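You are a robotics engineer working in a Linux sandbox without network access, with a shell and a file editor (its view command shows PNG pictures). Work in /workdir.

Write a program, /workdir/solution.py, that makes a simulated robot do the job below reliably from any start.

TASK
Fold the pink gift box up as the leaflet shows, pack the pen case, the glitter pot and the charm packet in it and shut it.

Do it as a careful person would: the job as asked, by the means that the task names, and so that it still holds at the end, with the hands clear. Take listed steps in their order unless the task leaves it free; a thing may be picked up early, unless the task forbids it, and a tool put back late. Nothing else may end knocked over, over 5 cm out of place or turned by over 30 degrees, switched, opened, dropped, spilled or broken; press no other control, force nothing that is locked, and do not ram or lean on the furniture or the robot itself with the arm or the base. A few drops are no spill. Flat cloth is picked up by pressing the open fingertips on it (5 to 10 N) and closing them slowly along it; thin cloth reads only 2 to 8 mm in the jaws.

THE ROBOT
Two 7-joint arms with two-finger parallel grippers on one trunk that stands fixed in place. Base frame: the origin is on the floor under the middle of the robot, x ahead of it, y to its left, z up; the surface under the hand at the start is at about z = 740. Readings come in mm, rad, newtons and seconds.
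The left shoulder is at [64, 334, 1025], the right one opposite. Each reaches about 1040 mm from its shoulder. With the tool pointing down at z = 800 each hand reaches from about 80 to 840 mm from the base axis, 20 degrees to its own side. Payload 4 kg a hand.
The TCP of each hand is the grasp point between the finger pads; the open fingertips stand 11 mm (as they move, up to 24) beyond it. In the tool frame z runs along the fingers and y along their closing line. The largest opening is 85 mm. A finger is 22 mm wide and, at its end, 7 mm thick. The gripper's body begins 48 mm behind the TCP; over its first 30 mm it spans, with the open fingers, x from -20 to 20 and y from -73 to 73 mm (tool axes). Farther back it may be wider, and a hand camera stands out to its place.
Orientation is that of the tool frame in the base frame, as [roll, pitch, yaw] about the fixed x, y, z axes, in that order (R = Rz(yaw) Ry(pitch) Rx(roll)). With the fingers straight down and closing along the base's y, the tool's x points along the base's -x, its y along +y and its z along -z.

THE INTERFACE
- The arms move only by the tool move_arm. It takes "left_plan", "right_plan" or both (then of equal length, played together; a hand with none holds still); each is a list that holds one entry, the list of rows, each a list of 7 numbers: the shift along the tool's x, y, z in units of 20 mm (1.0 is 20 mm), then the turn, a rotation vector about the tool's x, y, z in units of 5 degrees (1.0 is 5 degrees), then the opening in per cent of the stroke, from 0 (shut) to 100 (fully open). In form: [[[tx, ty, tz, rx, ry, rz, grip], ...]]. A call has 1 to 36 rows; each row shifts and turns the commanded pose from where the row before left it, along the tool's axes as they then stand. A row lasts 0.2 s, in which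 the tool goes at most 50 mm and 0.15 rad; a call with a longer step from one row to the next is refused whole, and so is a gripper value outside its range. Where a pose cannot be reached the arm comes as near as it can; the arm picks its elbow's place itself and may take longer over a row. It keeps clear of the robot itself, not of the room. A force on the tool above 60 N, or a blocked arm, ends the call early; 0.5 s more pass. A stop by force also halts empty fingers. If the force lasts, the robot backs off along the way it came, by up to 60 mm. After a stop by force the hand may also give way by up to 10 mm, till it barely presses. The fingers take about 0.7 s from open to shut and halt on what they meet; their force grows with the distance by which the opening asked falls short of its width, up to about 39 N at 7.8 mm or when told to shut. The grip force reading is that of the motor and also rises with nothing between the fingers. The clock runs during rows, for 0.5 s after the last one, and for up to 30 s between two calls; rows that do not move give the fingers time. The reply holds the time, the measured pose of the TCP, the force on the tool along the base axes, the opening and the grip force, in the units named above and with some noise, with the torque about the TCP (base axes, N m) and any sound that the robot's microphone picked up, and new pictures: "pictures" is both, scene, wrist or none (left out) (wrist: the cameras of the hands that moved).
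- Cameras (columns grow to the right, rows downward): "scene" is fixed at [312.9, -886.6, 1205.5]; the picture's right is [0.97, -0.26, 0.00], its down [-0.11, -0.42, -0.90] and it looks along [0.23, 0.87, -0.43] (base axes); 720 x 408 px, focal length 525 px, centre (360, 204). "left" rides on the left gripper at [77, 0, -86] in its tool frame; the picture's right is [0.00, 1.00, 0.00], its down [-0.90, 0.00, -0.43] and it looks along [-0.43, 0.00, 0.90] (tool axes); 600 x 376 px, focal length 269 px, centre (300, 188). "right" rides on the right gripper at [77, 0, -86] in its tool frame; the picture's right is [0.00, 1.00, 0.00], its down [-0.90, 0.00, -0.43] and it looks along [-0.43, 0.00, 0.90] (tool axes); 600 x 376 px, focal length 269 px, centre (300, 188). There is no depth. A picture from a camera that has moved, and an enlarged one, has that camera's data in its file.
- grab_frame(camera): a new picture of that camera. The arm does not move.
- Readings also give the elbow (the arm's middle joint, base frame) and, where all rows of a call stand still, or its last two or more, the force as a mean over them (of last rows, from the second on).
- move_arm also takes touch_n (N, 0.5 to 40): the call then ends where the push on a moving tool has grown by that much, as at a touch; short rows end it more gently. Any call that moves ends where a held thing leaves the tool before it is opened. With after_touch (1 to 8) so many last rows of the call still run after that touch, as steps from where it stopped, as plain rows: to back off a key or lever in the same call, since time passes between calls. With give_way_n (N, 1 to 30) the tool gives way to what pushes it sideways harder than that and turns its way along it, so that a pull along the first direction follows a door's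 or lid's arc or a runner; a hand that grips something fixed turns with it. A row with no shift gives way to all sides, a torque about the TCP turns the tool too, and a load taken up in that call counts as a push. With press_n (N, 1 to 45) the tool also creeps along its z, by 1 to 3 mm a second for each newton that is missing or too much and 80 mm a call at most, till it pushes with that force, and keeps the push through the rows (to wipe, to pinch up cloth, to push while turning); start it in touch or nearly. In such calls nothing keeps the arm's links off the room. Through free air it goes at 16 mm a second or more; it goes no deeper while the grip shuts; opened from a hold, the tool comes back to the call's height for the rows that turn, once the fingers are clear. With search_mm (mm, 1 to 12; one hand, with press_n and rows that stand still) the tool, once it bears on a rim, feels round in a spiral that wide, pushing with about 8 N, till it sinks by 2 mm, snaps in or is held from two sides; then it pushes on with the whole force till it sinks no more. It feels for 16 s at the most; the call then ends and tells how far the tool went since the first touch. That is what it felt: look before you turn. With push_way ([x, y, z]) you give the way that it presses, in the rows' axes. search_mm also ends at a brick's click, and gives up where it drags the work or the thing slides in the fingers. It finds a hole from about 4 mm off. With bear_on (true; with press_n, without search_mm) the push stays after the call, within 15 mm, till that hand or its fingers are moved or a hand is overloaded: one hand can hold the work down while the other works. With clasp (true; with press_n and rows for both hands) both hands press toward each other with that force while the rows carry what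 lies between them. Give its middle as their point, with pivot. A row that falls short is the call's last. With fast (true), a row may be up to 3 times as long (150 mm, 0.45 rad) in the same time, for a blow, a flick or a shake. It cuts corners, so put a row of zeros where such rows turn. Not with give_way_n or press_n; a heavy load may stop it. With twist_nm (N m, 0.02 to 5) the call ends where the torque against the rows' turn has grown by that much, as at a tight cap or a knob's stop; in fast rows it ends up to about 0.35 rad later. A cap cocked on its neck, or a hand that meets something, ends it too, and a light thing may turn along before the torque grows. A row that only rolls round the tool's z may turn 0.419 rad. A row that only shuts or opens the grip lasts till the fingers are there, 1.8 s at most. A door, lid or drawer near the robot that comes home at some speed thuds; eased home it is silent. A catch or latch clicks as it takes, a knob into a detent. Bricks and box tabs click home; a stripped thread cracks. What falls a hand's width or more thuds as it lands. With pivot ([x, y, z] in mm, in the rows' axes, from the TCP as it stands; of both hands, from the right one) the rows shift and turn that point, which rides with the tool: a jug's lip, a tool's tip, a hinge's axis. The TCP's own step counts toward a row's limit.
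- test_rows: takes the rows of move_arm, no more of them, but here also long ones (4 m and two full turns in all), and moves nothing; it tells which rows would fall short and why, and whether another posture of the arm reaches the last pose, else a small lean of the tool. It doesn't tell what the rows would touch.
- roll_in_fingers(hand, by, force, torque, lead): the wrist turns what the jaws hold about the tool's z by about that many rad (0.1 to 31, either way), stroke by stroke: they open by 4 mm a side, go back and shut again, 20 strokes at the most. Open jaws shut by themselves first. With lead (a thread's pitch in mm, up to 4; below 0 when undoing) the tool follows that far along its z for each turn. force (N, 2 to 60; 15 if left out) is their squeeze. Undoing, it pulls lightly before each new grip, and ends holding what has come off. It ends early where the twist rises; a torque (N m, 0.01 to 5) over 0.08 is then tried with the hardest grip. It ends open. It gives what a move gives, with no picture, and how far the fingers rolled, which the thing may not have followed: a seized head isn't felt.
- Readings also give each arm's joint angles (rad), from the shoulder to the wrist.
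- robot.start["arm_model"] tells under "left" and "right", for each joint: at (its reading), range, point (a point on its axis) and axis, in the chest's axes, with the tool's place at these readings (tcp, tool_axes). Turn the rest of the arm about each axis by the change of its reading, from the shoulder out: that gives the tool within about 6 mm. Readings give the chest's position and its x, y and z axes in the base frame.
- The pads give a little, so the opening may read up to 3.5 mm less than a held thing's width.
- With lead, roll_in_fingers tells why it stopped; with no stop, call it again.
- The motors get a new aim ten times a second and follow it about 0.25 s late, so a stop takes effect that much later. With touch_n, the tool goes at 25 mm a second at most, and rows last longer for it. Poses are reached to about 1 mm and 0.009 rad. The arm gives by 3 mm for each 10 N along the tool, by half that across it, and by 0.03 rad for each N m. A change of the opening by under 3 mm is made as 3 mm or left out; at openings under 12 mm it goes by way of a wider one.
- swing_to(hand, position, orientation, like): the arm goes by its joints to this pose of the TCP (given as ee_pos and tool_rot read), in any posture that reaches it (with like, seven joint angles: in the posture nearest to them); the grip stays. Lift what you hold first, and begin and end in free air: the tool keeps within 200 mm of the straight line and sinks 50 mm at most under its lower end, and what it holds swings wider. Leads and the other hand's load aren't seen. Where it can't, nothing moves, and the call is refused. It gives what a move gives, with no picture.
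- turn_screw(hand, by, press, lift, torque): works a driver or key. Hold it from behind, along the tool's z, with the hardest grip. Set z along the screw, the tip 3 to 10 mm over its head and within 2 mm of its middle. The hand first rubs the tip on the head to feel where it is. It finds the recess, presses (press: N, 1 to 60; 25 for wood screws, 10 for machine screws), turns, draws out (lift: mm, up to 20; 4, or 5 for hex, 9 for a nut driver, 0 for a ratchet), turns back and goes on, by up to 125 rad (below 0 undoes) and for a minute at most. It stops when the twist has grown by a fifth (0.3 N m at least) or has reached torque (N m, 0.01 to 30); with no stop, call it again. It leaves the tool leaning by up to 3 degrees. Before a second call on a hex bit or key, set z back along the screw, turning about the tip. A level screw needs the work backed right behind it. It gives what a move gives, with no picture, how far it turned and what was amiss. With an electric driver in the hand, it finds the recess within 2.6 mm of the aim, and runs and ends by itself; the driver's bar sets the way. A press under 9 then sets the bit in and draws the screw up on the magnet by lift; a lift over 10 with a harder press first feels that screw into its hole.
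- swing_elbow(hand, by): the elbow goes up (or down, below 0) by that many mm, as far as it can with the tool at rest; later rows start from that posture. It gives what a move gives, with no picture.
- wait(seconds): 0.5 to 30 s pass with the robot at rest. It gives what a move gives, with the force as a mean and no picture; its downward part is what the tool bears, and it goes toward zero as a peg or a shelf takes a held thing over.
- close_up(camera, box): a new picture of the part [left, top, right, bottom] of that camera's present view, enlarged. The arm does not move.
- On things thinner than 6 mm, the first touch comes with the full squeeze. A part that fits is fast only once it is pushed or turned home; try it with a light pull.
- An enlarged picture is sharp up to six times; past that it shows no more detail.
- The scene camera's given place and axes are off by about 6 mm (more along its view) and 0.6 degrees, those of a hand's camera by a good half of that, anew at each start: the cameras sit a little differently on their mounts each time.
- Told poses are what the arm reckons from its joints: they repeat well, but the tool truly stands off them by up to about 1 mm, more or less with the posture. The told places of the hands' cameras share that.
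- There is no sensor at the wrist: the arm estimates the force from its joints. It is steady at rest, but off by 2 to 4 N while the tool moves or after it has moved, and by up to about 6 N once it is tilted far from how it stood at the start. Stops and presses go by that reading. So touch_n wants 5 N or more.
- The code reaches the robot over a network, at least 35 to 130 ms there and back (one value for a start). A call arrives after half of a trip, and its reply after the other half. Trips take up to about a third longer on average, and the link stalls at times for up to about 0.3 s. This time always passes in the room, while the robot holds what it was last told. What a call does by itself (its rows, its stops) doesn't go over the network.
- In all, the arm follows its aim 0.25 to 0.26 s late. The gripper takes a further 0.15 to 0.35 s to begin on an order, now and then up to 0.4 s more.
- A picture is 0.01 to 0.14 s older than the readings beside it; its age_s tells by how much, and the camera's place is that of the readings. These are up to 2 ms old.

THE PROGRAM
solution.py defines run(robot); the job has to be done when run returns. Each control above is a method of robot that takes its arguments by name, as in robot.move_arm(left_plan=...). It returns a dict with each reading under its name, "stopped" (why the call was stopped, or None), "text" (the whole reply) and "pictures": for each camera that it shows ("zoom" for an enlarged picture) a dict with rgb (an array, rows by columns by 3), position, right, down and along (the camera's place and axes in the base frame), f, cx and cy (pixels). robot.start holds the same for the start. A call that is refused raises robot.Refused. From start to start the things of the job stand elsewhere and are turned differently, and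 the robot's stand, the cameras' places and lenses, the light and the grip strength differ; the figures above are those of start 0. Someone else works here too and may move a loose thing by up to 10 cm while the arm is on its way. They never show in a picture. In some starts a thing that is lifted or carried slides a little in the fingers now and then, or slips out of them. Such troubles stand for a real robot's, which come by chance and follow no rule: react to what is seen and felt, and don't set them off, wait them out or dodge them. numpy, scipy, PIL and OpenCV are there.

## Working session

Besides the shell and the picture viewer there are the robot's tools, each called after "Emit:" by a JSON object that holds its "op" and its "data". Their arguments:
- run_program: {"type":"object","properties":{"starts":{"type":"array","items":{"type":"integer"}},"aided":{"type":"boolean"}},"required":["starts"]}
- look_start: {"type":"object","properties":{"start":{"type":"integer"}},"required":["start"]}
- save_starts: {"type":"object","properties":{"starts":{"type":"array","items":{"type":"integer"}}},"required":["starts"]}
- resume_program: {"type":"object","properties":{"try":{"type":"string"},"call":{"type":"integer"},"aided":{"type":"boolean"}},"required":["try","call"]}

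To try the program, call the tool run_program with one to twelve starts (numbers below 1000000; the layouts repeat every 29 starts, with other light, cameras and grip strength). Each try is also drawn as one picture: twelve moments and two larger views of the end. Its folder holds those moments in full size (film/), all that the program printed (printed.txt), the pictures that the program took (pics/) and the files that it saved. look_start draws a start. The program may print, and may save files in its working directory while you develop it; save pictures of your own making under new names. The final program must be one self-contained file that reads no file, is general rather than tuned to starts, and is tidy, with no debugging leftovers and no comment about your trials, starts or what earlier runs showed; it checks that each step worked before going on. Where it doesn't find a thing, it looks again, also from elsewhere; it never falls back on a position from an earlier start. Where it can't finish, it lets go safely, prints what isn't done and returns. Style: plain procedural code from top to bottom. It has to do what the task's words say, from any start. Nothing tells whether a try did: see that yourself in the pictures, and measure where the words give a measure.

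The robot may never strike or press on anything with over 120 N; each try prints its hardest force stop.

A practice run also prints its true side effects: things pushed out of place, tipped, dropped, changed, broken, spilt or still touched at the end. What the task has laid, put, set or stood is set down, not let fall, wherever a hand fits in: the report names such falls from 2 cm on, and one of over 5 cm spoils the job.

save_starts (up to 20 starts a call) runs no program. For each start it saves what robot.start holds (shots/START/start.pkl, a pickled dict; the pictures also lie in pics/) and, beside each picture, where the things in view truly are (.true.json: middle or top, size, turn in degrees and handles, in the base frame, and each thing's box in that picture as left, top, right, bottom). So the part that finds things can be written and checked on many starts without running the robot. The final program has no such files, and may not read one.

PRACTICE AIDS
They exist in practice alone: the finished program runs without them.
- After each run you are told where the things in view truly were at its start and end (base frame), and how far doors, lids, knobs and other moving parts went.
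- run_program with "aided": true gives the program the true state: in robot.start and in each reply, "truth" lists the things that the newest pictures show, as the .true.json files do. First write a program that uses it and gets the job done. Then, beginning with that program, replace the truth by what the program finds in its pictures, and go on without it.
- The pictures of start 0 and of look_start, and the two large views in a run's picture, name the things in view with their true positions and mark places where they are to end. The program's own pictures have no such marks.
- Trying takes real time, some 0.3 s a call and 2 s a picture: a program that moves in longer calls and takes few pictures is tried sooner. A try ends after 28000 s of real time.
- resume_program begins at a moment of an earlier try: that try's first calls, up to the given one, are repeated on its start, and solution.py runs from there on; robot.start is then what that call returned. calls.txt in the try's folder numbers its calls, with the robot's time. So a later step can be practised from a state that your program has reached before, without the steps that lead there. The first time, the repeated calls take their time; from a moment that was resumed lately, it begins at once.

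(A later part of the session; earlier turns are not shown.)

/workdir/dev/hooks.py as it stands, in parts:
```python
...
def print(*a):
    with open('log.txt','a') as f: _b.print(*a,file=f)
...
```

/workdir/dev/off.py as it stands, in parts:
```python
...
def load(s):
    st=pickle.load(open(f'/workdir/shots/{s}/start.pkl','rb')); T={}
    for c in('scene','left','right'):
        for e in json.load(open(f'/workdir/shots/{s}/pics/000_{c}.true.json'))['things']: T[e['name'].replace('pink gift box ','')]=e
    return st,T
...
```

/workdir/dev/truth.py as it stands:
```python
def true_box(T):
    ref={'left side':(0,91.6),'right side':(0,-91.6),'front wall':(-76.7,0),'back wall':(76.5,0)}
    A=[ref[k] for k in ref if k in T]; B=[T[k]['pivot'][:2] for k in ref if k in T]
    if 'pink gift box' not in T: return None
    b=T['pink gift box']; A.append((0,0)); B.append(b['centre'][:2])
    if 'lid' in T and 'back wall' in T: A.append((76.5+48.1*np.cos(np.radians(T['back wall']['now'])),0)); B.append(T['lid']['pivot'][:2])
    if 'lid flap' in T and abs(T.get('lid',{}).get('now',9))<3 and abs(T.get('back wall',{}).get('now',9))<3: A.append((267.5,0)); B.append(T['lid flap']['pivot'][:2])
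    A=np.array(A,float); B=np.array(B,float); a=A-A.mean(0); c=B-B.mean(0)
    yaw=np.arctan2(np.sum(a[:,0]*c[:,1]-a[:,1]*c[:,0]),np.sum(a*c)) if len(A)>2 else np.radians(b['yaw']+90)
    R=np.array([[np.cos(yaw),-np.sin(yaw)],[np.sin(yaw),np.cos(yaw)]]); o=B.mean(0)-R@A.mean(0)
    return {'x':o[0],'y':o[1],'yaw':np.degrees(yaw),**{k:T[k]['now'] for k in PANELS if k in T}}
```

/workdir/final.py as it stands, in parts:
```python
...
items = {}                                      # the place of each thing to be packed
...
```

```bash
cd /workdir; sed -n 318,413p src/p4.py; cat src/p2.py
```

```text
    move(hand, [shifted(hand, 70 * Z)], step=10)
    box.update({"front wall": 90.0, "wall top": 90.0, "inner wall": 90.0})
    move(-hand, [shifted(-hand, [0, -hand * 70, 55])])
    look(BOTH, 0)
    return reading["clicks"] >= 2 and box["front wall"] >= 75


def tip_tray(hand):
    """Tip the tray up about the back wall's crease: at first by the front wall's face, then from below."""
    crease, axes = np.array([76.5, 0, 0]), tool(U, hand * V, 15)
    travel(hand, finger_at(crease, -U, axes, 175, 150))
    come_down(hand, *(finger_at(crease, -U, axes, 165, up) for up in (70, 20)))
    if box["back wall"] < 15:
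        move(hand, finger_arc(crease, axes, np.linspace(8, 60, 27), 150), step=6, still=8)
        move(hand, [finger_at(crease, -U, axes, 168, up) for up in (100, 20)], step=12)
    angles = np.linspace(10, 91, 28)
    move(hand, finger_arc(crease, axes, angles, np.interp(angles, [10, 40], [147, 138])), step=10)
    wait(8)
    move(hand, finger_arc(crease, axes, np.linspace(85, 30, 12), np.linspace(138, 165, 12)), step=15)
    rise(hand, 200)


def fold_back_wall():
    """Fold the back wall against the ears, by holding it down and tipping the tray up to it.

    Lifting the lid instead would bend the lid's own crease, which is the weaker. The box stays tipped."""
    hand = -near_hand()
    box["tipped"] = 1
    hold(-hand, [104, 0, CARD], tool(-hand * V, U - 0.4 * hand * V, 34), 30, 0)
    doubts.append(TIPPING)
    if box["back wall"] < 32:
        tip_tray(hand)
        box["back wall"] = 43.0
    finish_holding(hand, 70)
    return box["back wall"] >= 32


def set_crease(hand, name, along, length, axes, way_in, top, dwell, least):
    """Hold the lid down and bend a panel of it, further each time, till it rests at the `least` angle or more."""
    box["tipped"] = 1
    hold(-hand, [190, -hand * 25, CARD], outward(-hand, 20), 40, 170)
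    for _ in range(3):
        if box[name] >= least:
            break
        if box[name] > 20:
            top = min(top + 1.6 * (least + 3 - box[name]), 176)
        doubts.append({name: range(0, 111, 3)})
        travel(hand, tip(way_in[0], axes))
        move(hand, [tip(point, axes) for point in way_in[1:]])
        bend_up(hand, name, along, length, axes, top, dwell)
        move(hand, [tip(point, axes) for point in way_in[::-1]])
        box[name] = least + 4.0
        look_at_held(hand, 170)
    doubts.append({name: range(0, 111, 3)})
    finish_holding(hand, 130)
    return box[name] >= least


def fold_wing(hand):
    """Crease the hand's wing of the lid till it stands."""
    way_in = [(210, hand * 145, 130), (210, hand * 145, 70)]
    return set_crease(hand, f"{NAME[hand]} lid wing", 210 * U, 40.3, outward(hand), way_in, 162, 10, 86)


def fold_flap():
    """Crease the lid's flap only half way, so that it will bear on the front wall and keep the lid shut."""
    hand = near_hand()
    way_in = [(260, hand * 170, 130), (320, hand * 170, 70)]
    return set_crease(hand, "lid flap", hand * 20 * V, 39.5, tool(U, hand * V, 10), way_in, 100, 5, 50)


def set_upright():
    """Rock the tipped box back onto its base, with the fingers behind the front wall's top."""
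    hand = -near_hand()
    stages = np.linspace(box["back wall"] + 32, 22, 14)
    arc = [against([76.5 - 154 * cos(angle), 0, 154 * sin(angle) - 14], -U, outward(hand)) for angle in stages]
    above = (arc[0][0] + 80 * Z, *arc[0][1:])
    doubts.append(TIPPING)
    if box["tipped"]:
        travel(hand, above)
        move(hand, arc[:1], touch_n=10)
        move(hand, arc[1:], step=5, still=1)
        rise(hand, 200)
        box["tipped"] = 0
    look(BOTH, 70)
    return not box["tipped"]


# ---------------------------------------------------------------- packing

def floor_room(points):
    """How far all the points keep within the part of the floor that the lid's wings and flap leave free."""
    return np.min([67.5, 83.5] - np.abs(local(box, points)[:, :2] - [4.5, 0]))


def grip_turn(name, hand):
# ---------------------------------------------------------------- seeing

def true_colours(rgb):
    """The picture with its grain smoothed, most in the dark, and the tinted black level taken off."""
    sharp, smooth = (cv2.GaussianBlur(rgb.astype(np.float32), (0, 0), blur) for blur in (0.7, 2.0))
    black = np.float32(np.percentile(smooth, 0.5, axis=(0, 1)))
    dark = (smooth - black).max(axis=2, keepdims=True) < 25
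    return np.maximum(np.where(dark, smooth, sharp) - black, 0) * 255 / (255 - black)


def make_view(picture, hand=None):
    """A picture's camera data, and which of its pixels have which of the job's colours.

    Its "evidence" is positive on the thing sought, at first the box, and negative on the ground."""
    view = {
        "hand": hand,
        "mount": mount.get(hand, np.zeros(6)),
        "position": np.array(picture["position"]),
        "axes": np.array([picture["right"], picture["down"], picture["along"]]),
        "f": picture["f"],
        "centre": np.array([picture["cx"], picture["cy"]]) - 0.5,
        "size": picture["rgb"].shape[:2],
    }
    rgb = true_colours(picture["rgb"]) * np.exp(warmth.get(hand, 0.0) * np.float32([-1, 0, 0.42]))
    if hand:
        rgb[silhouette(view, finger_solids(hand)) > 0] = 0
    red, green, blue = cv2.split(rgb)
    r = (red - green) / (red + green + 20)
    b = (blue - green) / (blue + green + 20)
    lit = rgb.max(axis=2) > 28
    glare, sunlit = green > 222, (green > 130) & (b > -0.11) & (b < -0.05)
    reddest = np.select([glare, sunlit], [-0.018, 0.01], -0.005)
    table = lit & (r > -0.17) & (r < reddest) & (b > -0.28) & (b < 0.02)
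    bluish = np.median((b - r)[table]) + 0.08 if table.any() else 0.1
    teal = (r < -0.2) & (b > 0.7 * r) | (green > 100) & (r < -0.04) & (b - r > bluish)
    table &= ~teal
    pink = (r > np.where(lit, 0.018, 0.12)) & (b > -0.05 - 0.3 * r) & (b < 0.6 * r + 0.023)
    return {
        **view,
        "lit": lit,
        "tint": np.dstack([r, b]),
        "colour": rgb - rgb.mean(axis=2, keepdims=True),
        "table": table,
        "pink": pink,
        "evidence": pink.astype(np.float32) - table,
        "teal": teal,
        "purple": (r > 0.015) & (b > np.where(green > 100, 0.05, 0.2)) & (b > 0.9 * r),
        "yellow": lit & (r > reddest) & (b < -0.06 - 0.8 * np.abs(r)),
    }


def colour_cast(view):
    """How much warmer than in plain light the green table looks; below 0 if colder."""
    pixels = project(view, np.array([[(x, y, TABLE) for x in range(340, 660, 8)] for y in range(-450, 351, 8)]))
    redness = sample(view["tint"][..., 0], pixels)[sample(view["lit"], pixels) > 0.9]
    table = 2.15 * float(np.percentile(redness, 20)) if redness.size else -0.17
    return table - min(max(table, -0.21), -0.13)


def finger_solids(hand):
    """The corners of the hand's finger pads, which mirror the colours around them."""
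    position, axes, _ = measured(hand)
    gap = opening(hand)
    pad = prism(strip(-12, 12, 6), 45) + (fingertip_depth(gap) - 45) * Z
    return [position + (pad + side * (gap / 2 + 5) * V) @ axes.T for side in BOTH]


def project(view, points):
    axes = Rotation.from_rotvec(view["mount"][3:], degrees=True).as_matrix() @ view["axes"]
    seen = (points - view["position"]) @ axes.T - view["mount"][:3]
    return view["centre"] + view["f"] * seen[..., :2] / np.maximum(seen[..., 2:], 20.0)


def sample(image, pixels):
    """The image's values at rows of pixel positions; zero outside it."""
    return cv2.remap(image.astype(np.float32), np.float32(pixels), None, cv2.INTER_LINEAR)


def silhouette(view, solids):
    mask = np.zeros(view["size"], np.uint8)
    for solid in solids:
        hull = cv2.convexHull(np.int32(np.round(16 * project(view, solid))))
        cv2.fillConvexPoly(mask, hull, 1, shift=4)
    return mask


def outline_points(view, solids):
    """Points along the solids' joint outline, as blends of their corners, and the outward normals."""
    corners = project(view, np.vstack(solids))
    blends, normals, first = [], [], 0
    for solid in solids:
        own = corners[first:first + len(solid)]
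        hull = first + cv2.convexHull(np.float32(own), returnPoints=False).ravel()
        for i, j in zip(hull, np.roll(hull, -1)):
            edge = corners[j] - corners[i]
            count = min(int(np.linalg.norm(edge) / 3 + 0.5), 100)
            for share in (np.arange(count) + 0.5) / max(count, 1):
                blend = np.zeros(len(corners))
                blend[[i, j]] = 1 - share, share
                blends.append(blend)
                normals.append(unit(np.array([edge[1], -edge[0]])))
        first += len(solid)
    blends, normals = np.reshape(blends, (-1, len(corners))), np.reshape(normals, (-1, 2))
    if len(blends):
        beside = [blends @ corners + offset * normals for offset in (2.5, 5, 8)]
        free = sample(1 - silhouette(view, solids), beside).min(axis=0) > 0.9
        blends, normals = blends[free], normals[free]
    return blends, normals


def match_edges(view, solids, reach):
    """Seek the picture's edge within `reach` pixels of each outline point.

    Gives the points that found one, their normals, the edges' places along those normals, and
    how many points the picture bears out and contradicts where they lie now."""
    blends, normals = outline_points(view, solids)
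    if not len(blends):
        return blends, normals, np.zeros(0), 0, 0
    pixels = blends @ project(view, np.vstack(solids))

    def across(image, offsets):
        return sample(view[image], pixels[:, None] + np.atleast_2d(offsets)[..., None] * normals[:, None])

    offsets = np.arange(-reach - 3, reach + 3.1, 0.5)
    profile = across("evidence", offsets)
    sums = np.cumsum(profile, axis=1)
    inside = (sums[:, 5:-7] + profile[:, :-12] - sums[:, :-12]) / 6
    outside = (sums[:, 12:] - sums[:, 6:-6]) / 6
    offsets = offsets[6:-6]
    strength = np.where((inside > 0.2) & (outside < -0.5), inside - outside - 0.02 * np.abs(offsets), -9)
    found = strength.max(axis=1) > -9
    edges = offsets[strength.argmax(axis=1)]

    # The edge lies where the colour has changed halfway.
    colours = across("colour", edges[:, None] + np.arange(-4.75, 5, 0.5))
    colours -= colours[:, -3:].mean(axis=1, keepdims=True)
    change = colours[:, :3].mean(axis=1, keepdims=True)
    shares = np.sum(colours * change, axis=2) / (np.sum(change ** 2, axis=2) + 1e-6)
    edges += np.clip(0.5 * np.clip(shares, 0, 1).sum(axis=1) - 5, -2.5, 2.5)

    within, beyond = across("evidence", [-3.5, 3.5]).T
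    goes_on = (beyond > 0.6) & (np.abs(np.diff(across("tint", [-3.5, 3.5]), axis=1)).sum(axis=(1, 2)) < 0.04)
    agreed, denied = np.sum((within > 0.2) & (beyond < -0.5)), np.sum((within < -0.5) | goes_on)
    return blends[found], normals[found], ((pixels * normals).sum(axis=1) + edges)[found], agreed, denied


def fit(state, spreads, shape, views, calibrate=False):
    """Adjust the state's entries named in `spreads` till the shape's outline lies on the pictures'.

    With `calibrate`, the hand cameras' mounts are adjusted as well. Gives the new state, the
    views, and each view's counts of outline points borne out and contradicted."""
    def unpack(x):
        trial = {**state, **{key: state[key] + spreads[key] * x[i] for i, key in enumerate(spreads)}}
        mounts = dict(zip(BOTH, x[len(spreads):].reshape(-1, 6) * [3.0, 3.0, 6.0, 0.4, 0.4, 0.4]))
        seen = [{**view, "mount": mounts.get(view["hand"], view["mount"])} for view in views]
        return trial, seen, [place(trial, solid) for solid in shape(trial)]

    def misfit(x):
        _, seen, solids = unpack(x)
        corners = np.vstack(solids)
        gaps = [((blends @ project(view, corners)) * normals).sum(axis=1) - targets
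                for view, (blends, normals, targets, _, _) in zip(seen, matches)]
        return np.concatenate([0.6 * np.arcsinh(np.concatenate(gaps) / 0.7), x])

    x = np.zeros(len(spreads) + 12 * calibrate)
    for reach in (14, 8, 4, 3):
        _, seen, solids = unpack(x)
        matches = [match_edges(view, solids, reach) for view in seen]
        x = least_squares(misfit, x, max_nfev=12).x
    return *unpack(x)[:2], np.array([match[3:] for match in matches])


def scan(state, layers, reach, pitch, turns):
    """The place, on a grid around the state's, at which the layers' points gather the most evidence.

    A layer is a view, a map of it and points in the thing's own frame."""
    steps = np.arange(-reach, reach + 1, pitch)
    shifts = np.array([[(dx, dy, 0.0)] for dx in steps for dy in steps])
    best, best_score = state, -np.inf
    for yaw in state["yaw"] + np.array(turns, float):
        scores = sum(sample(image, project(view, place({**state, "yaw": yaw}, points) + shifts)).mean(axis=1)
                     for view, image, points in layers)
        if scores.max() > best_score:
            dx, dy, _ = shifts[scores.argmax(), 0]
            best, best_score = {**state, "x": state["x"] + dx, "y": state["y"] + dy, "yaw": yaw}, scores.max()
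    return best


def scan_box(views, reach, turns):
    points = np.vstack([mix * solid[:len(solid) // 2] + (1 - mix) * solid.mean(axis=0)
                        for solid in box_solids(box) for mix in (0.4, 0.85)])
    box.update(scan(box, [(view, view["evidence"], points) for view in views], reach, 10, turns))


def scan_creases(views, ranges):
    """Set the named creases to those of their angles at which the box covers the pictures' pink best."""
    def score(angles):
        solids = [place(box, solid) for solid in box_solids({**box, **dict(zip(ranges, angles))})]
        cover = sum(np.sum(view["evidence"][silhouette(view, solids) > 0]) for view in views)
        return cover - 0.5 * sum(abs(angle - box[name]) for name, angle in zip(ranges, angles))

    box.update(zip(ranges, map(float, max(itertools.product(*ranges.values()), key=score))))


def fit_box(views, calibrate=False):
    """Refine the box's place and its bent creases; tells whether the pictures bear the result out."""
    spreads = {"x": 20.0, "y": 20.0, "yaw": 10.0, **{name: 3.0 for name in PANELS if box[name]}}
    state, views, counts = fit(box, spreads, box_solids, views, calibrate)
    agreed, denied = counts.T
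    if agreed.sum() < 50 or np.any(denied > 0.25 * agreed + 10):
        return False
    box.update(state)
    for view in views:
        mount[view["hand"]][:] = view["mount"]
    return True


def locate_box(views):
    """Find the box where it was, or else near by, and the creases in doubt; tells whether that worked."""
    before = dict(box)
    for searches in (0, 2):
        for _ in range(max(searches, 1)):
            if searches:
                scan_box(views, 120, range(-40, 41, 4))
            for ranges in doubts:
                scan_creases(views, ranges)
        if fit_box(views):
            doubts.clear()
            felt.update({hand: force(hand) for hand in BOTH})
            return True
        box.update(before)
    return False


def item_view(view, colour):
    """The view with evidence for a small thing, which may lie on the table or in the box.

    Labels and glare leave parts of such a thing without its colour, so those count a little."""
    covered = silhouette(view, [place(box, solid) for solid in box_solids(box)])
    margin = np.ones((9, 9))
    card, redness = view["pink"] & (cv2.dilate(covered, margin) > 0), view["tint"][..., 0]
    if card.any():
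        card &= redness > 0.45 * np.median(redness[card])
    ground = card | view["table"] & (cv2.erode(covered, margin) == 0)
    evidence = np.select([view[colour], ground, ~view["lit"]], [1.0, -1.0, -0.55], 0.4)
    rival = np.any([view[other] for other, _ in ITEMS.values() if other != colour], axis=0)
    return {**view, "ground": ground, "rival": rival, "evidence": evidence.astype(np.float32)}


def item_likeness(name, state, views):
    """How well the pictures show a thing of the item's colour and size lying free here; 0 if they don't."""
    colour, corners = ITEMS[name]
    counts = np.zeros(8)
    for view in views:
        inside, near, far = (silhouette(view, [place(state, corners + np.sign(corners) * [grown, grown, 0])]) > 0
                             for grown in (0, 5, 16))
        around = far & ~near
        counts += [np.sum(inside & mask) for mask in (True, view[colour], view["rival"], view["evidence"] > 0)] \
            + [np.sum(around & mask) for mask in (True, view[colour], view["ground"], view["evidence"] < 0)]
    area, coloured, rival, filled, border, spilt, ground, free = counts
    if coloured > max(0.05 * area, rival, 6 * spilt) and filled > 0.55 * area and min(free, 2 * ground) > 0.65 * border:
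        return filled / area + ground / border - 3 * spilt / coloured
    return 0.0


def patches(view, colour, largest):
    """The area and the place on the table of each patch of that colour, up to the largest area."""
    _, _, stats, centres = cv2.connectedComponentsWithStats(view[colour].astype(np.uint8))
    rays = np.c_[(centres - view["centre"]) / view["f"], np.ones(len(centres))] @ view["axes"]
    depths = (TABLE + 15 - view["position"][2]) / np.minimum(rays[:, 2], -0.05)
    areas = stats[:, cv2.CC_STAT_AREA] * (depths / view["f"]) ** 2 / np.maximum(-rays[:, 2], 0.05)
    places = view["position"] + depths[:, None] * rays
    return [(area, x, y) for area, (x, y, _) in zip(areas[1:], places[1:]) if 60 < area < largest]


def spot_item(name, near, reach, views):
    """The item's place within `reach` of a given one, or None if the pictures don't show it."""
    colour, corners = ITEMS[name]
    length, width, height = corners.max(axis=0)
    is_round = len(corners) > 8
    rim = np.array([heading(angle) for angle in range(0, 360, 15)])
    if not is_round:
        rim /= np.abs(rim).max(axis=1, keepdims=True)
    inside = np.vstack([rim * [length - inset, width - inset, 0] + height * Z for inset in (2.5, 9)])
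    around = rim * [length + 9, width + 9, 0] + height / 2 * Z
    views = [item_view(view, colour) for view in views]
    layers = [(view, view["evidence"] - 1.4 * view["rival"], inside) for view in views]
    layers += [(view, view["ground"], around) for view in views]
    turns = [0] if is_round else range(-90, 90, 5) if length > width else range(-45, 45, 9)
    spreads = {"x": 10.0, "y": 10.0} if is_round else {"x": 10.0, "y": 10.0, "yaw": 8.0}
    candidates = [(area, x, y) for view in views for area, x, y in patches(view, colour, 12 * length * width)
                  if np.hypot(x - near["x"], y - near["y"]) < reach]
    best, best_likeness = None, 0.0
    for _, x, y in sorted(candidates, reverse=True)[:8]:
        state = scan({**near, "x": x, "y": y}, layers, length, 4, turns)
        state = fit(state, spreads, lambda _: [corners], views)[0]
        likeness = item_likeness(name, state, views)
        if likeness > best_likeness:
            best, best_likeness = state, likeness
    return best


def table_edge(views):
    """The x of the table's front edge before the box."""
    ahead = box["x"] - np.arange(100.0, 400.0, 2.0)
    lanes = np.array([[(x, box["y"] + dy, TABLE) for x in ahead] for dy in range(-200, 201, 20)])
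    green = np.max([sample(view["table"], project(view, lanes)) for view in views], axis=0) > 0.5
    green = cv2.erode(green.astype(np.uint8), np.ones((1, 5)))
    ends = [ahead[np.flatnonzero(lane)[-1]] - 4 for lane in green if lane.any()]
    if len(ends) < 5:
        raise Trouble("the table's edge is not to be seen")
    return np.median(ends)
```

```bash
cd /workdir; cat src/p3.py; sed -n 80,145p runs/081_start232/log.txt | cut -c1-180; ls runs/081_start232 | head -80
```

```text
# ---------------------------------------------------------------- moving

def tool(camera, way=U, lean=0.0):
    """Tool axes with the fingers down, the camera toward one side and the wrist leaning toward `way`."""
    z = -cos(lean) * Z - sin(lean) * unit(way)
    x = unit(camera - z * (camera @ z))
    return turn(Z, box["yaw"]) @ np.column_stack([x, np.cross(z, x), z])


def outward(hand, lean=0.0):
    """Tool axes with the camera and the wrist on the hand's own side, clear of the other hand."""
    return tool(hand * V, hand * V, lean)


def tip(point, axes, x=0.0, y=0.0, width=0.0):
    """The pose that brings the place (x, y) of the fingers' end to a point of the box frame."""
    return place(box, point) - axes @ [x, y, fingertip_depth(width)], axes, width


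def against(point, way, axes):
    """The pose in which the shut fingertips, going along `way`, have just reached the point."""
    along = np.abs(turn(Z, box["yaw"]) @ way @ axes)
    return tip(np.asarray(point) - way * (11 * along[0] + 7 * along[1]), axes)


def shifted(hand, shift=(0, 0, 0), width=None):
    """The hand's commanded pose, shifted along the box frame's axes."""
    position, axes, opening = aim[hand]
    return position + turn(Z, box["yaw"]) @ shift, axes, opening if width is None else width


def measured(hand):
    axes = Rotation.from_euler("xyz", reading[f"{NAME[hand]}_tool_rot"]).as_matrix()
    return np.array(reading[f"{NAME[hand]}_ee_pos"]), axes, aim[hand][2] if hand in aim else STROKE


def force(hand):
    """The force on the tool along the box frame's axes."""
    return np.array(reading[f"{NAME[hand]}_contact_force"]) @ turn(Z, box["yaw"])


def opening(hand):
    return reading[f"{NAME[hand]}_gripper_width"]


def note(reply):
    clicks = reading.get("clicks", 0) + reply["text"].count("click")
    reading.update(reply, clicks=clicks)


def stations(hand, poses, step):
    """The poses, one for each row, that take the hand through the given ones in straight lines."""
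    path = [aim[hand]]
    for goal, goal_axes, width in poses:
        position, axes, _ = path[-1]
        twist = Rotation.from_matrix(axes.T @ goal_axes).as_rotvec(degrees=True)
        count = int(np.ceil(max(np.linalg.norm(goal - position) / step, np.linalg.norm(twist) / 8, 1)))
        path += [(position + share * (goal - position),
                  axes @ Rotation.from_rotvec(share * twist, degrees=True).as_matrix(), width)
                 for share in np.arange(1, count + 1) / count]
    return path[1:]


def row_to(hand, pose):
    position, axes, _ = aim[hand]
    aim[hand] = pose
    twist = Rotation.from_matrix(axes.T @ pose[1]).as_rotvec(degrees=True)
    return np.r_[axes.T @ (pose[0] - position) / 20, twist / 5, 100 * pose[2] / STROKE].round(6).tolist()


def move_hands(paths, step=40, still=0, **options):
    """Take each hand through its poses, at most `step` a row, and rest for `still` rows.

    Card that merely brushes both fingers passes for a lost grip, so the move goes on after such a stop."""
    paths = {hand: stations(hand, poses, step) for hand, poses in paths.items()}
    length = max(map(len, paths.values())) + still
    paths = {hand: path + path[-1:] * (length - len(path)) for hand, path in paths.items()}
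    for first in range(0, length, 36):
        plans = {f"{NAME[hand]}_plan": [[row_to(hand, pose) for pose in path[first:first + 36]]]
                 for hand, path in paths.items()}
        note(robot.move_arm(**plans, pictures="none", **options))
        if reading["stopped"] or "out of reach" in reading["text"]:
            meant = {hand: paths.get(hand, [aim[hand]] * length) for hand in BOTH}
            aim.update({hand: measured(hand) for hand in BOTH})
            lost = re.search(r"row (\d+).*held thing left", reading["stopped"] or "")
            if not lost:
                raise Trouble(f"a move ended early: {reading['stopped'] or 'out of reach'}")
            done = min(first + int(lost[1]), length - 1)
            return move_hands({hand: path[done:] for hand, path in meant.items()}, step=step, still=2, **options)


def move(hand, poses, **options):
    move_hands({hand: poses}, **options)


def wait(seconds):
    note(robot.wait(seconds=seconds))


def arm_tool(hand, joints):
    """The TCP's position and the tool's axes at these joint angles."""
    model = robot.start["arm_model"][NAME[hand]]
    position, axes = np.array(model["tcp"]), np.array(model["tool_axes"]).T
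    bends = Rotation.from_rotvec(np.array(model["axis"]) * (joints - model["at"])[:, None]).as_matrix()
    for bend, point in zip(bends[::-1], model["point"][::-1]):
        position, axes = point + bend @ (position - point), bend @ axes
    chest = np.array(robot.start["chest axes"]).T
    return robot.start["chest position"] + chest @ position, chest @ axes


def posture(hand, pose):
    """Joint angles for the pose, elbow up and away from the limits, and how badly they serve."""
    low, high = np.array(robot.start["arm_model"][NAME[hand]]["range"]).T

    def misfit(joints):
        position, axes = arm_tool(hand, joints)
        twist = Rotation.from_matrix(axes @ pose[1].T).as_rotvec()
        strain = ((2 * joints - low - high) / (high - low)) ** 6
        return np.r_[(position - pose[0]) / 10, 30 * twist, 0.3 * joints[2], 0.3 * strain]

    best = min((least_squares(misfit, [0.6, 0.4, 0, 1.5, 0, 1.2, roll], bounds=(low, high), max_nfev=40)
                for roll in (-2, 2)), key=lambda result: result.cost)
    return best.x, best.cost


def rise(hand, height=130):
    """Draw the hand up till its fingertips are that high over the table, and inward if the arm is too short."""
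    position, axes, width = aim[hand]
    lift = TABLE + height + 24 - position[2]
    to_wrist = position + lift * Z - 310 * axes[:, 2] - SHOULDER * [1, hand, 1]
    if lift > 5:
        inward = max(np.linalg.norm(to_wrist) - 725, 0) * unit(-to_wrist * [1, 1, 0])
        move(hand, [(position + lift * Z + inward, axes, width)])


def travel(hand, pose):
    """Swing the empty hand through free air to a pose high over the table."""
    if np.allclose(np.c_[pose[:2]], np.c_[aim[hand][:2]], atol=0.01) and pose[2] == aim[hand][2]:
        return
    rise(hand)
    if abs(pose[2] - aim[hand][2]) > 1:
        move(hand, [shifted(hand, width=pose[2])])
    try:
        note(robot.swing_to(hand=NAME[hand], position=pose[0].tolist(), like=posture(hand, pose)[0].tolist(),
                            orientation=Rotation.from_matrix(pose[1]).as_euler("xyz").tolist()))
    except robot.Refused as refusal:
        raise Trouble(f"the {NAME[hand]} arm has no way there: {refusal}")
    aim[hand] = pose
    if reading["stopped"]:
        aim.update({hand: measured(hand) for hand in BOTH})
        raise Trouble(f"a swing ended early: {reading['stopped']}")


def take_views(hands):
    return [make_view(robot.grab_frame(camera=NAME[hand])["pictures"][NAME[hand]], hand) for hand in hands]


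def go_to_look(hands, u, aside=110):
    """Bring the hands high over their own sides of the box, their cameras on the place u along it."""
    square = turn(Z, -box["yaw"])
    for hand in hands:
        rise(hand)
    for hand in sorted(hands, key=lambda hand: hand * (aim[hand][0][1] - box["y"])):
        travel(hand, tip(u * U + square @ [0, hand * aside, 260], square @ outward(hand, 7 + aside / 14)))


def look(hands, u, aside=110):
    """Find the box anew, from other places too if need be. Tells how far it lies from where it was."""
    before = dict(box)
    for further in (0, -70, 70):
        go_to_look(hands, u + further, aside)
        if locate_box(take_views(hands)):
            return np.linalg.norm(local(before, place(box, [100, 0, 0])) - [100, 0, 0])
    raise Trouble("the box is not to be made out")


def look_at_held(hand, u):
    if look([hand], u) > 15:
        raise Trouble("the box has been moved")


def come_down(hand, above, pose):
    """Bring the working hand gently to the held box, which must not have been pushed since the last look."""
    move(hand, [above])
    move(hand, [pose], still=2, touch_n=10)
    if np.linalg.norm((force(-hand) - felt[-hand])[:2]) > 8:
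        raise Trouble("the box has been pushed")


def hold(hand, point, axes, push, u):
    """Press the shut fingertips on a point of the box with that force, then look with the other hand."""
    point = np.array(point, float)
    travel(hand, against(point * [1, 1, 0] + 130 * Z, -Z, axes))
    move(hand, [against(point + 6 * Z, -Z, axes)], still=2, touch_n=10)
    rest = force(hand)
    move(hand, [against(point - 9 * Z, -Z, axes)], step=3, still=2)
    for share in (0.7, 1.0, 1.0):
        correction = 0.5 * (force(hand) - rest - share * push * Z)
        move(hand, [shifted(hand, np.clip(correction, -10, 10))], step=4, still=2)
    look_at_held(-hand, u)


def ease_off(hand):
    """Take a holding hand's force off along the way it was put on."""
    move(hand, [(measured(hand)[0] + 6 * Z, *aim[hand][1:])], step=8)


def let_go(hand):
    """Open fingers that hold something, take the hand's force off and lift the hand."""
    if opening(hand) > aim[hand][2] + 1:
        move(hand, [shifted(hand, width=min(opening(hand) + 15, STROKE))], still=4)
    ease_off(hand)
    rise(hand)


def finish_holding(hand, u):
    """Take the working hand away, then the one that holds the box, and look at the result."""
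    go_to_look([hand], u)
    let_go(-hand)
    look(BOTH, u)

  v46 glitter pot (381,-108,-0) err -1.5 0.6 -21.1 z=753 tilt=0
== pack the charm packet t=918.9 ['charm packet']
  v47 charm packet (494,-410,-23) err -0.5 0.7 0.5 z=749 tilt=0
   gripped charm packet 49.3 lean 0
   s1 dropped t=942 -2.0 0.0 0 {'WT': 91.7, 'IW': 87.5, 'BW': 42.4, 'LLW': 93.9, 'RLW': 95.2, 'LF': 54.0} F [1. 2. 0.] [-0. -0.  1.] w 9.9/0
DROPPED charm packet 1 -> (array([ -4., -20.,  12.]), 90, 180)
  v48 t=944 n=2 ok (406,-145,-0.1) err [ 0.5 -0.1  0.4] WT=77/92
  v49 charm packet NONE
  v50 charm packet NONE
  v51 charm packet NONE
  v52 charm packet (245,-485,43) err -158.0 -320.3 42.7 z=752 tilt=180
TOPPLE charm packet [-160. -340.    0.] true (array([ -3., -20.,  12.]), 90, 180)
   s2 toppled t=970 -1.0 0.0 0 {} F [ 1.  3. -0.] [-1.  1. -0.] w
AFTER (array([ -3., -20.,  12.]), 90, 180)
  v53 t=972 n=2 ok (407,-146,-0.3) err [ 1.8 -0.7  0.2] LLW=97/94 RS=97/91
  v54 charm packet NONE
  v55 charm packet NONE
  v56 charm packet NONE
  v57 charm packet (249,-486,-17) err -154.2 -320.9 -16.5 z=752 tilt=180
pack the charm packet: not right yet
  v58 charm packet NONE
  v59 charm packet NONE
  v60 charm packet (222,-225,-1) err -181.4 -59.9 -0.5 z=752 tilt=180
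  v61 charm packet NONE
  v62 charm packet NONE
  v63 charm packet NONE
  v64 charm packet NONE
  v65 charm packet (245,-486,-41) err -157.6 -320.6 -40.7 z=752 tilt=180
  v66 charm packet NONE
  v67 charm packet NONE
  v68 charm packet (220,-224,-2) err -182.5 -59.2 -1.8 z=752 tilt=180
  v69 charm packet NONE
  v70 charm packet (227,-74,2) err -175.6 91.0 2.2 z=752 tilt=180
pack the charm packet: the charm packet does not keep its place
   s3 trouble t=1042 -2.0 1.0 0 {} F [ 1.  3. -0.] [ 0. -0.  2.] w
  v71 t=1057 n=2 ok (405,-146,-0.1) err [-0.1 -0.5  0.3] LLW=100/94
  v72 pen case (448,-148,-90) err 0.4 -2.3 -0.0 z=752 tilt=0
  v73 glitter pot (382,-107,-0) err -1.1 1.6 -21.1 z=753 tilt=0
  v74 charm packet NONE
   clear_lane -> -175.0
  v75 t=1098 n=2 ok (406,-175,0.1) err [-0.1 -0.4  0.4] IW=90/89
  v76 pen case (449,-177,-90) err -0.1 -2.3 0.2 z=752 tilt=0
  v77 glitter pot (382,-137,-0) err -0.7 1.5 -22.1 z=753 tilt=0
  v78 charm packet NONE
   clear_lane -> -175.0
  v79 charm packet (221,-119,1) err -182.7 75.8 0.9 z=752 tilt=180
  v80 charm packet NONE
  v81 charm packet NONE
  v82 charm packet (236,-26,33) err -168.2 169.4 32.8 z=752 tilt=180
  v83 charm packet NONE
  v84 charm packet NONE
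  v85 charm packet NONE
  v86 charm packet (235,-26,35) err -169.3 169.3 35.2 z=752 tilt=180
  v87 charm packet NONE
  v88 charm packet NONE
  v89 charm packet NONE
  v90 charm packet (238,-25,36) err -166.1 170.2 36.3 z=752 tilt=180
  v91 charm packet NONE
  v92 charm packet NONE
  v93 charm packet NONE
  v94 charm packet (236,-24,31) err -168.4 171.3 30.7 z=752 tilt=180
pack the charm packet: the charm packet does not keep its place
   s4 trouble t=1186 0.0 1.0 0 {} F [ 1. -0.  1.] [-1. -0.  0.] w
  v95 t=1199 n=2 ok (406,-175,0.1) err [ 0.1 -0.7  0.4] WT=74/90
  v96 pen case (449,-178,-90) err -0.2 -2.5 0.1 z=752 tilt=0
  v97 glitter pot (382,-137,-0) err -0.8 1.1 -22.1 z=753 tilt=0
calls.txt
film
film.png
log.txt
pics
printed.txt
s01.png
s02.png
s03.png
s04.png
s05.png
s06.png
s07.png
s08.png
s09.png
s10.png
solution.py
state_crease_the_lid's_flap.pkl
state_crease_the_lid's_left_wing.pkl
state_crease_the_lid's_right_wing.pkl
state_draw_the_box_nearer.pkl
state_fold_the_back_wall.pkl
state_fold_the_front_wall.pkl
state_pack_the_charm_packet.pkl
state_pack_the_glitter_pot.pkl
state_pack_the_pen_case.pkl
state_set_the_blank_square.pkl
state_set_the_box_upright.pkl
state_stand_the_left_side_up.pkl
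state_stand_the_right_side_up.pkl
state_turn_the_left_ears_in.pkl
state_turn_the_right_ears_in.pkl
v001.pkl
v002.pkl
v003.pkl
v004.pkl
v005.pkl
v006.pkl
v007.pkl
v008.pkl
v009.pkl
v010.pkl
v011.pkl
v012.pkl
v013.pkl
v014.pkl
v015.pkl
v016.pkl
v017.pkl
v018.pkl
v019.pkl
v020.pkl
v021.pkl
v022.pkl
v023.pkl
v024.pkl
v025.pkl
v026.pkl
v027.pkl
v028.pkl
v029.pkl
v030.pkl
v031.pkl
v032.pkl
v033.pkl
v034.pkl
v035.pkl
v036.pkl
v037.pkl
v038.pkl
v039.pkl
v040.pkl
v041.pkl
v042.pkl
v043.pkl
v044.pkl
v045.pkl
v046.pkl
v047.pkl
v048.pkl
```

```bash
cd /workdir; cat dev/hooks.py | head -120; ls runs/081_start232/pics | sed -n 60,100p
```

```text
# ======== dev hooks
import pickle as _pk, time as _tm
np.set_printoptions(precision=1,suppress=True,linewidth=200)
_T={}; _N=[0]; _K={}
import builtins as _b
def print(*a):
    with open('log.txt','a') as f: _b.print(*a,file=f)
def _truth(r):
    for e in r.get('truth',[]) or []: _T[e['name'].replace('pink gift box ','')]=e
_note=note
def note(reply):
    _truth(reply); _note(reply)
    for l in reply['text'].split('\n'):
        if l.startswith('heard') or 'held thing' in l or 'reach' in l or 'short' in l: print('   TEXT',l[:200])
def take_views(hands):
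    out=[]
    for hand in hands:
        r=robot.grab_frame(camera=NAME[hand]); _truth(r); out.append(make_view(r['pictures'][NAME[hand]],hand)); out[-1]['pic']={**r['pictures'][NAME[hand]],'tool':measured(hand),'w':opening(hand)}
    return out
def _save(kind,views,**k):
    _N[0]+=1
    _pk.dump(dict(kind=kind,pics=[({**v['pic'],'rgb':cv2.imencode('.png',v['pic']['rgb'])[1]},v['hand']) for v in views if 'pic' in v],box=dict(box),mount={h:m.copy() for h,m in mount.items()},T=dict(_T),**k),open(f'v{_N[0]:03d}.pkl','wb'))
_short=lambda k:''.join(w[0] for w in k.split()).upper() if ' ' in k else k
_fit_box=fit_box
def fit_box(views,calibrate=False):
    _save('box',views,calibrate=calibrate); ok=_fit_box(views,calibrate); tb=true_box(_T) if _T else None
    s=f"  v{_N[0]} t={reading['t']:.0f} n={len(views)} {'ok' if ok else 'BAD'} ({box['x']:.0f},{box['y']:.0f},{box['yaw']:.1f})"
    if tb:
        s+=' err '+str(np.array([box[k]-tb[k] for k in('x','y','yaw')]))
    for k in PANELS:
        now=(box.get(k,0),tb.get(k,0) if tb else 0)
        if max(abs(np.array(now)-_K.get(k,(0,0))))>2.5: s+=f" {_short(k)}={now[0]:.0f}"+(f"/{now[1]:.0f}" if tb else ''); _K[k]=now
    print(s)
    if calibrate: print('   warmth',np.round(list(warmth.values()),2).tolist(),'mount',mount[1].round(2).tolist(),mount[-1].round(2).tolist())
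    return ok
_spot=spot_item
def spot_item(name,near,reach,views):
    _save('item',views,name=name,near=near,reach=reach); r=_spot(name,near,reach,views)
    s=f"  v{_N[0]} {name} "+(f"({r['x']:.0f},{r['y']:.0f},{r['yaw']:.0f})" if r else 'NONE')
    if r and name in _T: t=_T[name]; s+=f" err {r['x']-t['centre'][0]:.1f} {r['y']-t['centre'][1]:.1f} {(r['yaw']-t['yaw']+45)%90-45:.1f} z={t['centre'][2]:.0f} tilt={t['tilt']}"
    print(s); return r
def _wrap(n,show=False):
    f=globals()[n]
    def g(*a,**k):
        r=f(*a,**k)
        if show: print(f'   {n} ->',np.round(r,1))
        else: print(f"   {n} done t={reading['t']:.0f}",_angles(),'w',opening(1),opening(-1))
        return r
    globals()[n]=g
_A={}
def _angles():
    ch={_short(k):e['now'] for k,e in _T.items() if 'now' in e and abs(e['now']-_A.get(_short(k),0))>2}; _A.update(ch); return ch
for n in('bite','table_edge','clear_lane'): _wrap(n,True)
for n in('raise_front','roll_inner_wall','press_tabs'): _wrap(n)
_ch=clear_hands
def clear_hands():
    _snap('trouble'); _ch()
_attempt=attempt
def attempt(what,step,*a):
    _pk.dump(dict(warmth=warmth,aim=aim,box=box,home=home,mount=mount,items=items,doubts=doubts,t=reading['t'],clicks=reading.get('clicks',0)),open(f"state_{what.replace(' ','_')}.pkl",'wb'))
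    print('==',what,f"t={reading['t']:.1f}",[round(float(x)) if not isinstance(x,str) else x for x in a]); _attempt(what,step,*a)
# scene snapshots and true state during chosen steps
_W=[None,0]
def _snap(tag):
    r=robot.grab_frame(camera='scene'); p=r['pictures']['scene']; T={}
    for e in r.get('truth',[]) or []: T[e['name'].replace('pink gift box ','')]=e
    _T.update(T); _W[1]+=1
    c=project(make_view(p),place(box,[[20,0,70]]))[0].astype(int); im=np.pad(p['rgb'],((150,150),(150,150),(0,0)))[c[1]+150-85:c[1]+150+65,c[0]+150-110:c[0]+150+110]
    cv2.imwrite(f's{_W[1]:02d}.png',cv2.resize(im[...,::-1],None,fx=1.8,fy=1.8,interpolation=cv2.INTER_CUBIC))
    b=T.get('pink gift box'); pos=(*(local(box,b['centre'])[:2]).round(0),round(b['yaw']+90-box['yaw'])) if b else ''
    if all(k in _T for k in('back wall','lid','lid flap')) and _T['lid']['now']>30:
        a=np.cumsum([_T[k]['now'] for k in('back wall','lid','lid flap')]); pos=(*pos,'slopes',a.round(0),'tip',(np.array([76.5,1.4])+np.array([48,143,39.5])@np.c_[cos(a),sin(a)]).round(1))
    print(f"   s{_W[1]} {tag} t={reading['t']:.0f}",*pos,_angles(),'F',force(1).round(0),force(-1).round(0),'w',*[f"{opening(h):.1f}/{reading[NAME[h]+'_grip_force']:.0f}" for h in BOTH if aim[h][2]<80 and opening(h)>1])
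import sys as _sys
_mh=move_hands
def move_hands(paths,**k):
    f=_sys._getframe(1)
    if f.f_code.co_name=='move': f=f.f_back
    try: _mh(paths,**k)
    finally:
        if f.f_code.co_name in _SNAP: _snap(f'{f.f_code.co_name}:{f.f_lineno-f.f_code.co_firstlineno}')
_SNAP=()
_pick=pick
def pick(name,hand):
    r=_pick(name,hand); print('   gripped',name,round(opening(hand),1),'lean',r); return r
248_left.png
249_right.json
249_right.png
261_left.json
261_left.png
262_right.json
262_right.png
265_left.json
265_left.png
266_right.json
266_right.png
275_left.json
275_left.png
292_left.json
292_left.png
293_right.json
293_right.png
301_right.json
301_right.png
318_right.json
318_right.png
324_left.json
324_left.png
325_right.json
325_right.png
333_left.json
333_left.png
350_left.json
350_left.png
355_left.json
355_left.png
356_right.json
356_right.png
365_right.json
365_right.png
381_right.json
381_right.png
386_left.json
386_left.png
387_right.json
387_right.png
```

```bash
cd /workdir; cat dev/item.py; python3 - <<'E'
import pickle
for n in (49,50,52):
    d=pickle.load(open(f'runs/081_start232/v{n:03d}.pkl','rb')); print(n,d.keys()); print({k:(type(v), len(v) if hasattr(v,'__len__') else v) for k,v in d.items()})
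E
```

```text
exec(open('/workdir/dev/off.py').read())
ims=[]
for a in sys.argv[1:]:
    run,n=a.split(':'); d=rec(run,int(n)); name=d['name']; col,corners=ITEMS[name]; t=d['T'][name]
    r=spot_item(name,d['near'],max(80,d['reach']),d['views'])
    ts={'x':t['centre'][0],'y':t['centre'][1],'yaw':t['yaw']+90*(name[0]=='p')}
    print(a,name,r and np.array([r['x']-ts['x'],r['y']-ts['y']]),'true likeness',item_likeness(name,ts,[item_view(v,col) for v in d['views']]))
    for v in d['views']:
        iv=item_view(v,col); e=cv2.applyColorMap(np.uint8((iv['evidence']+1)*127),cv2.COLORMAP_JET); im=v['bgr'].copy()
        draw(e,v,[place(r or ts,corners)]); c=np.clip(project(v,place(ts,[[0,0,10]]))[0].astype(int),[100,125],[500,251])
        ims+=[x[c[1]-125:c[1]+125,c[0]-100:c[0]+100] for x in(im,e)]
sheet(ims,8,1)
49 dict_keys(['kind', 'pics', 'box', 'mount', 'T', 'name', 'near', 'reach'])
{'kind': (<class 'str'>, 4), 'pics': (<class 'list'>, 2), 'box': (<class 'dict'>, 19), 'mount': (<class 'dict'>, 2), 'T': (<class 'dict'>, 21), 'name': (<class 'str'>, 12), 'near': (<class 'dict'>, 3), 'reach': (<class 'int'>, 550)}
50 dict_keys(['kind', 'pics', 'box', 'mount', 'T', 'name', 'near', 'reach'])
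{'kind': (<class 'str'>, 4), 'pics': (<class 'list'>, 1), 'box': (<class 'dict'>, 19), 'mount': (<class 'dict'>, 2), 'T': (<class 'dict'>, 21), 'name': (<class 'str'>, 12), 'near': (<class 'dict'>, 3), 'reach': (<class 'int'>, 400)}
52 dict_keys(['kind', 'pics', 'box', 'mount', 'T', 'name', 'near', 'reach'])
{'kind': (<class 'str'>, 4), 'pics': (<class 'list'>, 1), 'box': (<class 'dict'>, 19), 'mount': (<class 'dict'>, 2), 'T': (<class 'dict'>, 21), 'name': (<class 'str'>, 12), 'near': (<class 'dict'>, 3), 'reach': (<class 'int'>, 400)}
```

```bash
cd /workdir; cat dev/off.py; python3 dev/item.py 081_start232:49 081_start232:50 081_start232:54 081_start232:74; python3 - <<'E'
import pickle,cv2,numpy as np
ims=[]
for n in (52,60,70):
    d=pickle.load(open(f'runs/081_start232/v{n:03d}.pkl','rb'))
    ims+=[cv2.imdecode(p['rgb'],1)[...,::-1] for p,h in d['pics']]
cv2.imwrite('pics/b.png',np.hstack(ims))
E
```

```text
import sys,json,pickle,time,glob,numpy as np,cv2
np.set_printoptions(precision=1,suppress=True,linewidth=200)
exec(open('/workdir/src/p1.py').read()+open('/workdir/src/p2.py').read())
exec(open('/workdir/dev/truth.py').read())
_mv=make_view; _G={}
def force(h): return np.zeros(3)
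def measured(h): return _G['pose']
def opening(h): return _G.get('w',0.0)
def make_view(p,h=None):
    A=np.array([p['right'],p['down'],p['along']]).T@np.array([[0,1,0],[-.9026,0,-.4305],[-.4305,0,.9026]])
    _G['pose']=p.get('tool',(np.array(p['position'])-A@[77,0,-86],A,0)); _G['w']=p.get('w',_G.get('w0',0.0)); return _mv(p,h)
def load(s):
    st=pickle.load(open(f'/workdir/shots/{s}/start.pkl','rb')); T={}
    for c in('scene','left','right'):
        for e in json.load(open(f'/workdir/shots/{s}/pics/000_{c}.true.json'))['things']: T[e['name'].replace('pink gift box ','')]=e
    return st,T
def paint(view):
    im=np.zeros(view['pink'].shape+(3,),np.uint8)
    for k,c in(('table',(60,140,60)),('pink',(180,150,255)),('teal',(255,255,0)),('purple',(255,0,120)),('yellow',(0,255,255))): im[view[k]]=c
    return im
def draw(im,view,solids,col=(255,255,255)):
    b,n=outline_points(view,solids)
    for p in b@project(view,np.vstack(solids)):
        if 0<=p[0]<im.shape[1]-1 and 0<=p[1]<im.shape[0]-1: im[int(round(p[1])),int(round(p[0]))]=col
    return im
def sheet(ims,cols,sc=1):
    H=max(i.shape[0] for i in ims); W=max(i.shape[1] for i in ims)
    ims=[np.pad(i,((0,H-i.shape[0]+2),(0,W-i.shape[1]+2),(0,0))) for i in ims]
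    while len(ims)%cols: ims.append(ims[0]*0)
    cv2.imwrite('/workdir/pics/a.png',cv2.resize(np.vstack([np.hstack(ims[i:i+cols]) for i in range(0,len(ims),cols)]),None,fx=sc,fy=sc,interpolation=cv2.INTER_AREA if sc<1 else cv2.INTER_CUBIC))
import os
_CAST=float(os.environ.get('CAST',0)); _GAIN=float(os.environ.get('GAIN',1)); _NOISE=float(os.environ.get('NOISE',0)); _W={}
def aug(rgb):
    if not(_CAST or _NOISE or _GAIN!=1): return rgb
    return np.uint8(np.clip(rgb*_GAIN*np.exp(_CAST*np.array([1,0,-.42]))+_NOISE*np.random.default_rng(0).normal(size=rgb.shape),0,255))
def first(run):
    out={}
    for h in(None,*BOTH):
        f=f"/workdir/runs/{run}/pics/000_{NAME.get(h,'scene')}"; out[h]={**json.load(open(f+'.json')),'rgb':aug(cv2.imread(f+'.png')[...,::-1].copy())}
    return out
def rec(run,n):
    if run not in _W:
        warmth.clear(); _G['w0']=85.0; _W[run]={h:colour_cast(make_view(p,h)) for h,p in first(run).items()}
    warmth.update(_W[run])
    d=pickle.load(open(glob.glob(f'/workdir/runs/{run:03d}_*/**/v{n:03d}.pkl' if isinstance(run,int) else f'/workdir/runs/{run}/**/v{n:03d}.pkl',recursive=True)[0],'rb'))
    for h in BOTH: mount[h]=d['mount'][h].copy()
    box.clear(); box.update(d['box']); d['views']=[]; _G['w0']=85.0 if d['kind']=='item' else 0.0
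    for p,h in d['pics']:
        p={**p,'rgb':aug(cv2.imdecode(p['rgb'],1))}; v=make_view(p,h); v['bgr']=p['rgb'][...,::-1].copy(); d['views'].append(v)
    return d
081_start232:49 charm packet None true likeness 0.0
081_start232:50 charm packet None true likeness 0.0
081_start232:54 charm packet None true likeness 0.0
081_start232:74 charm packet None true likeness 0.0
```

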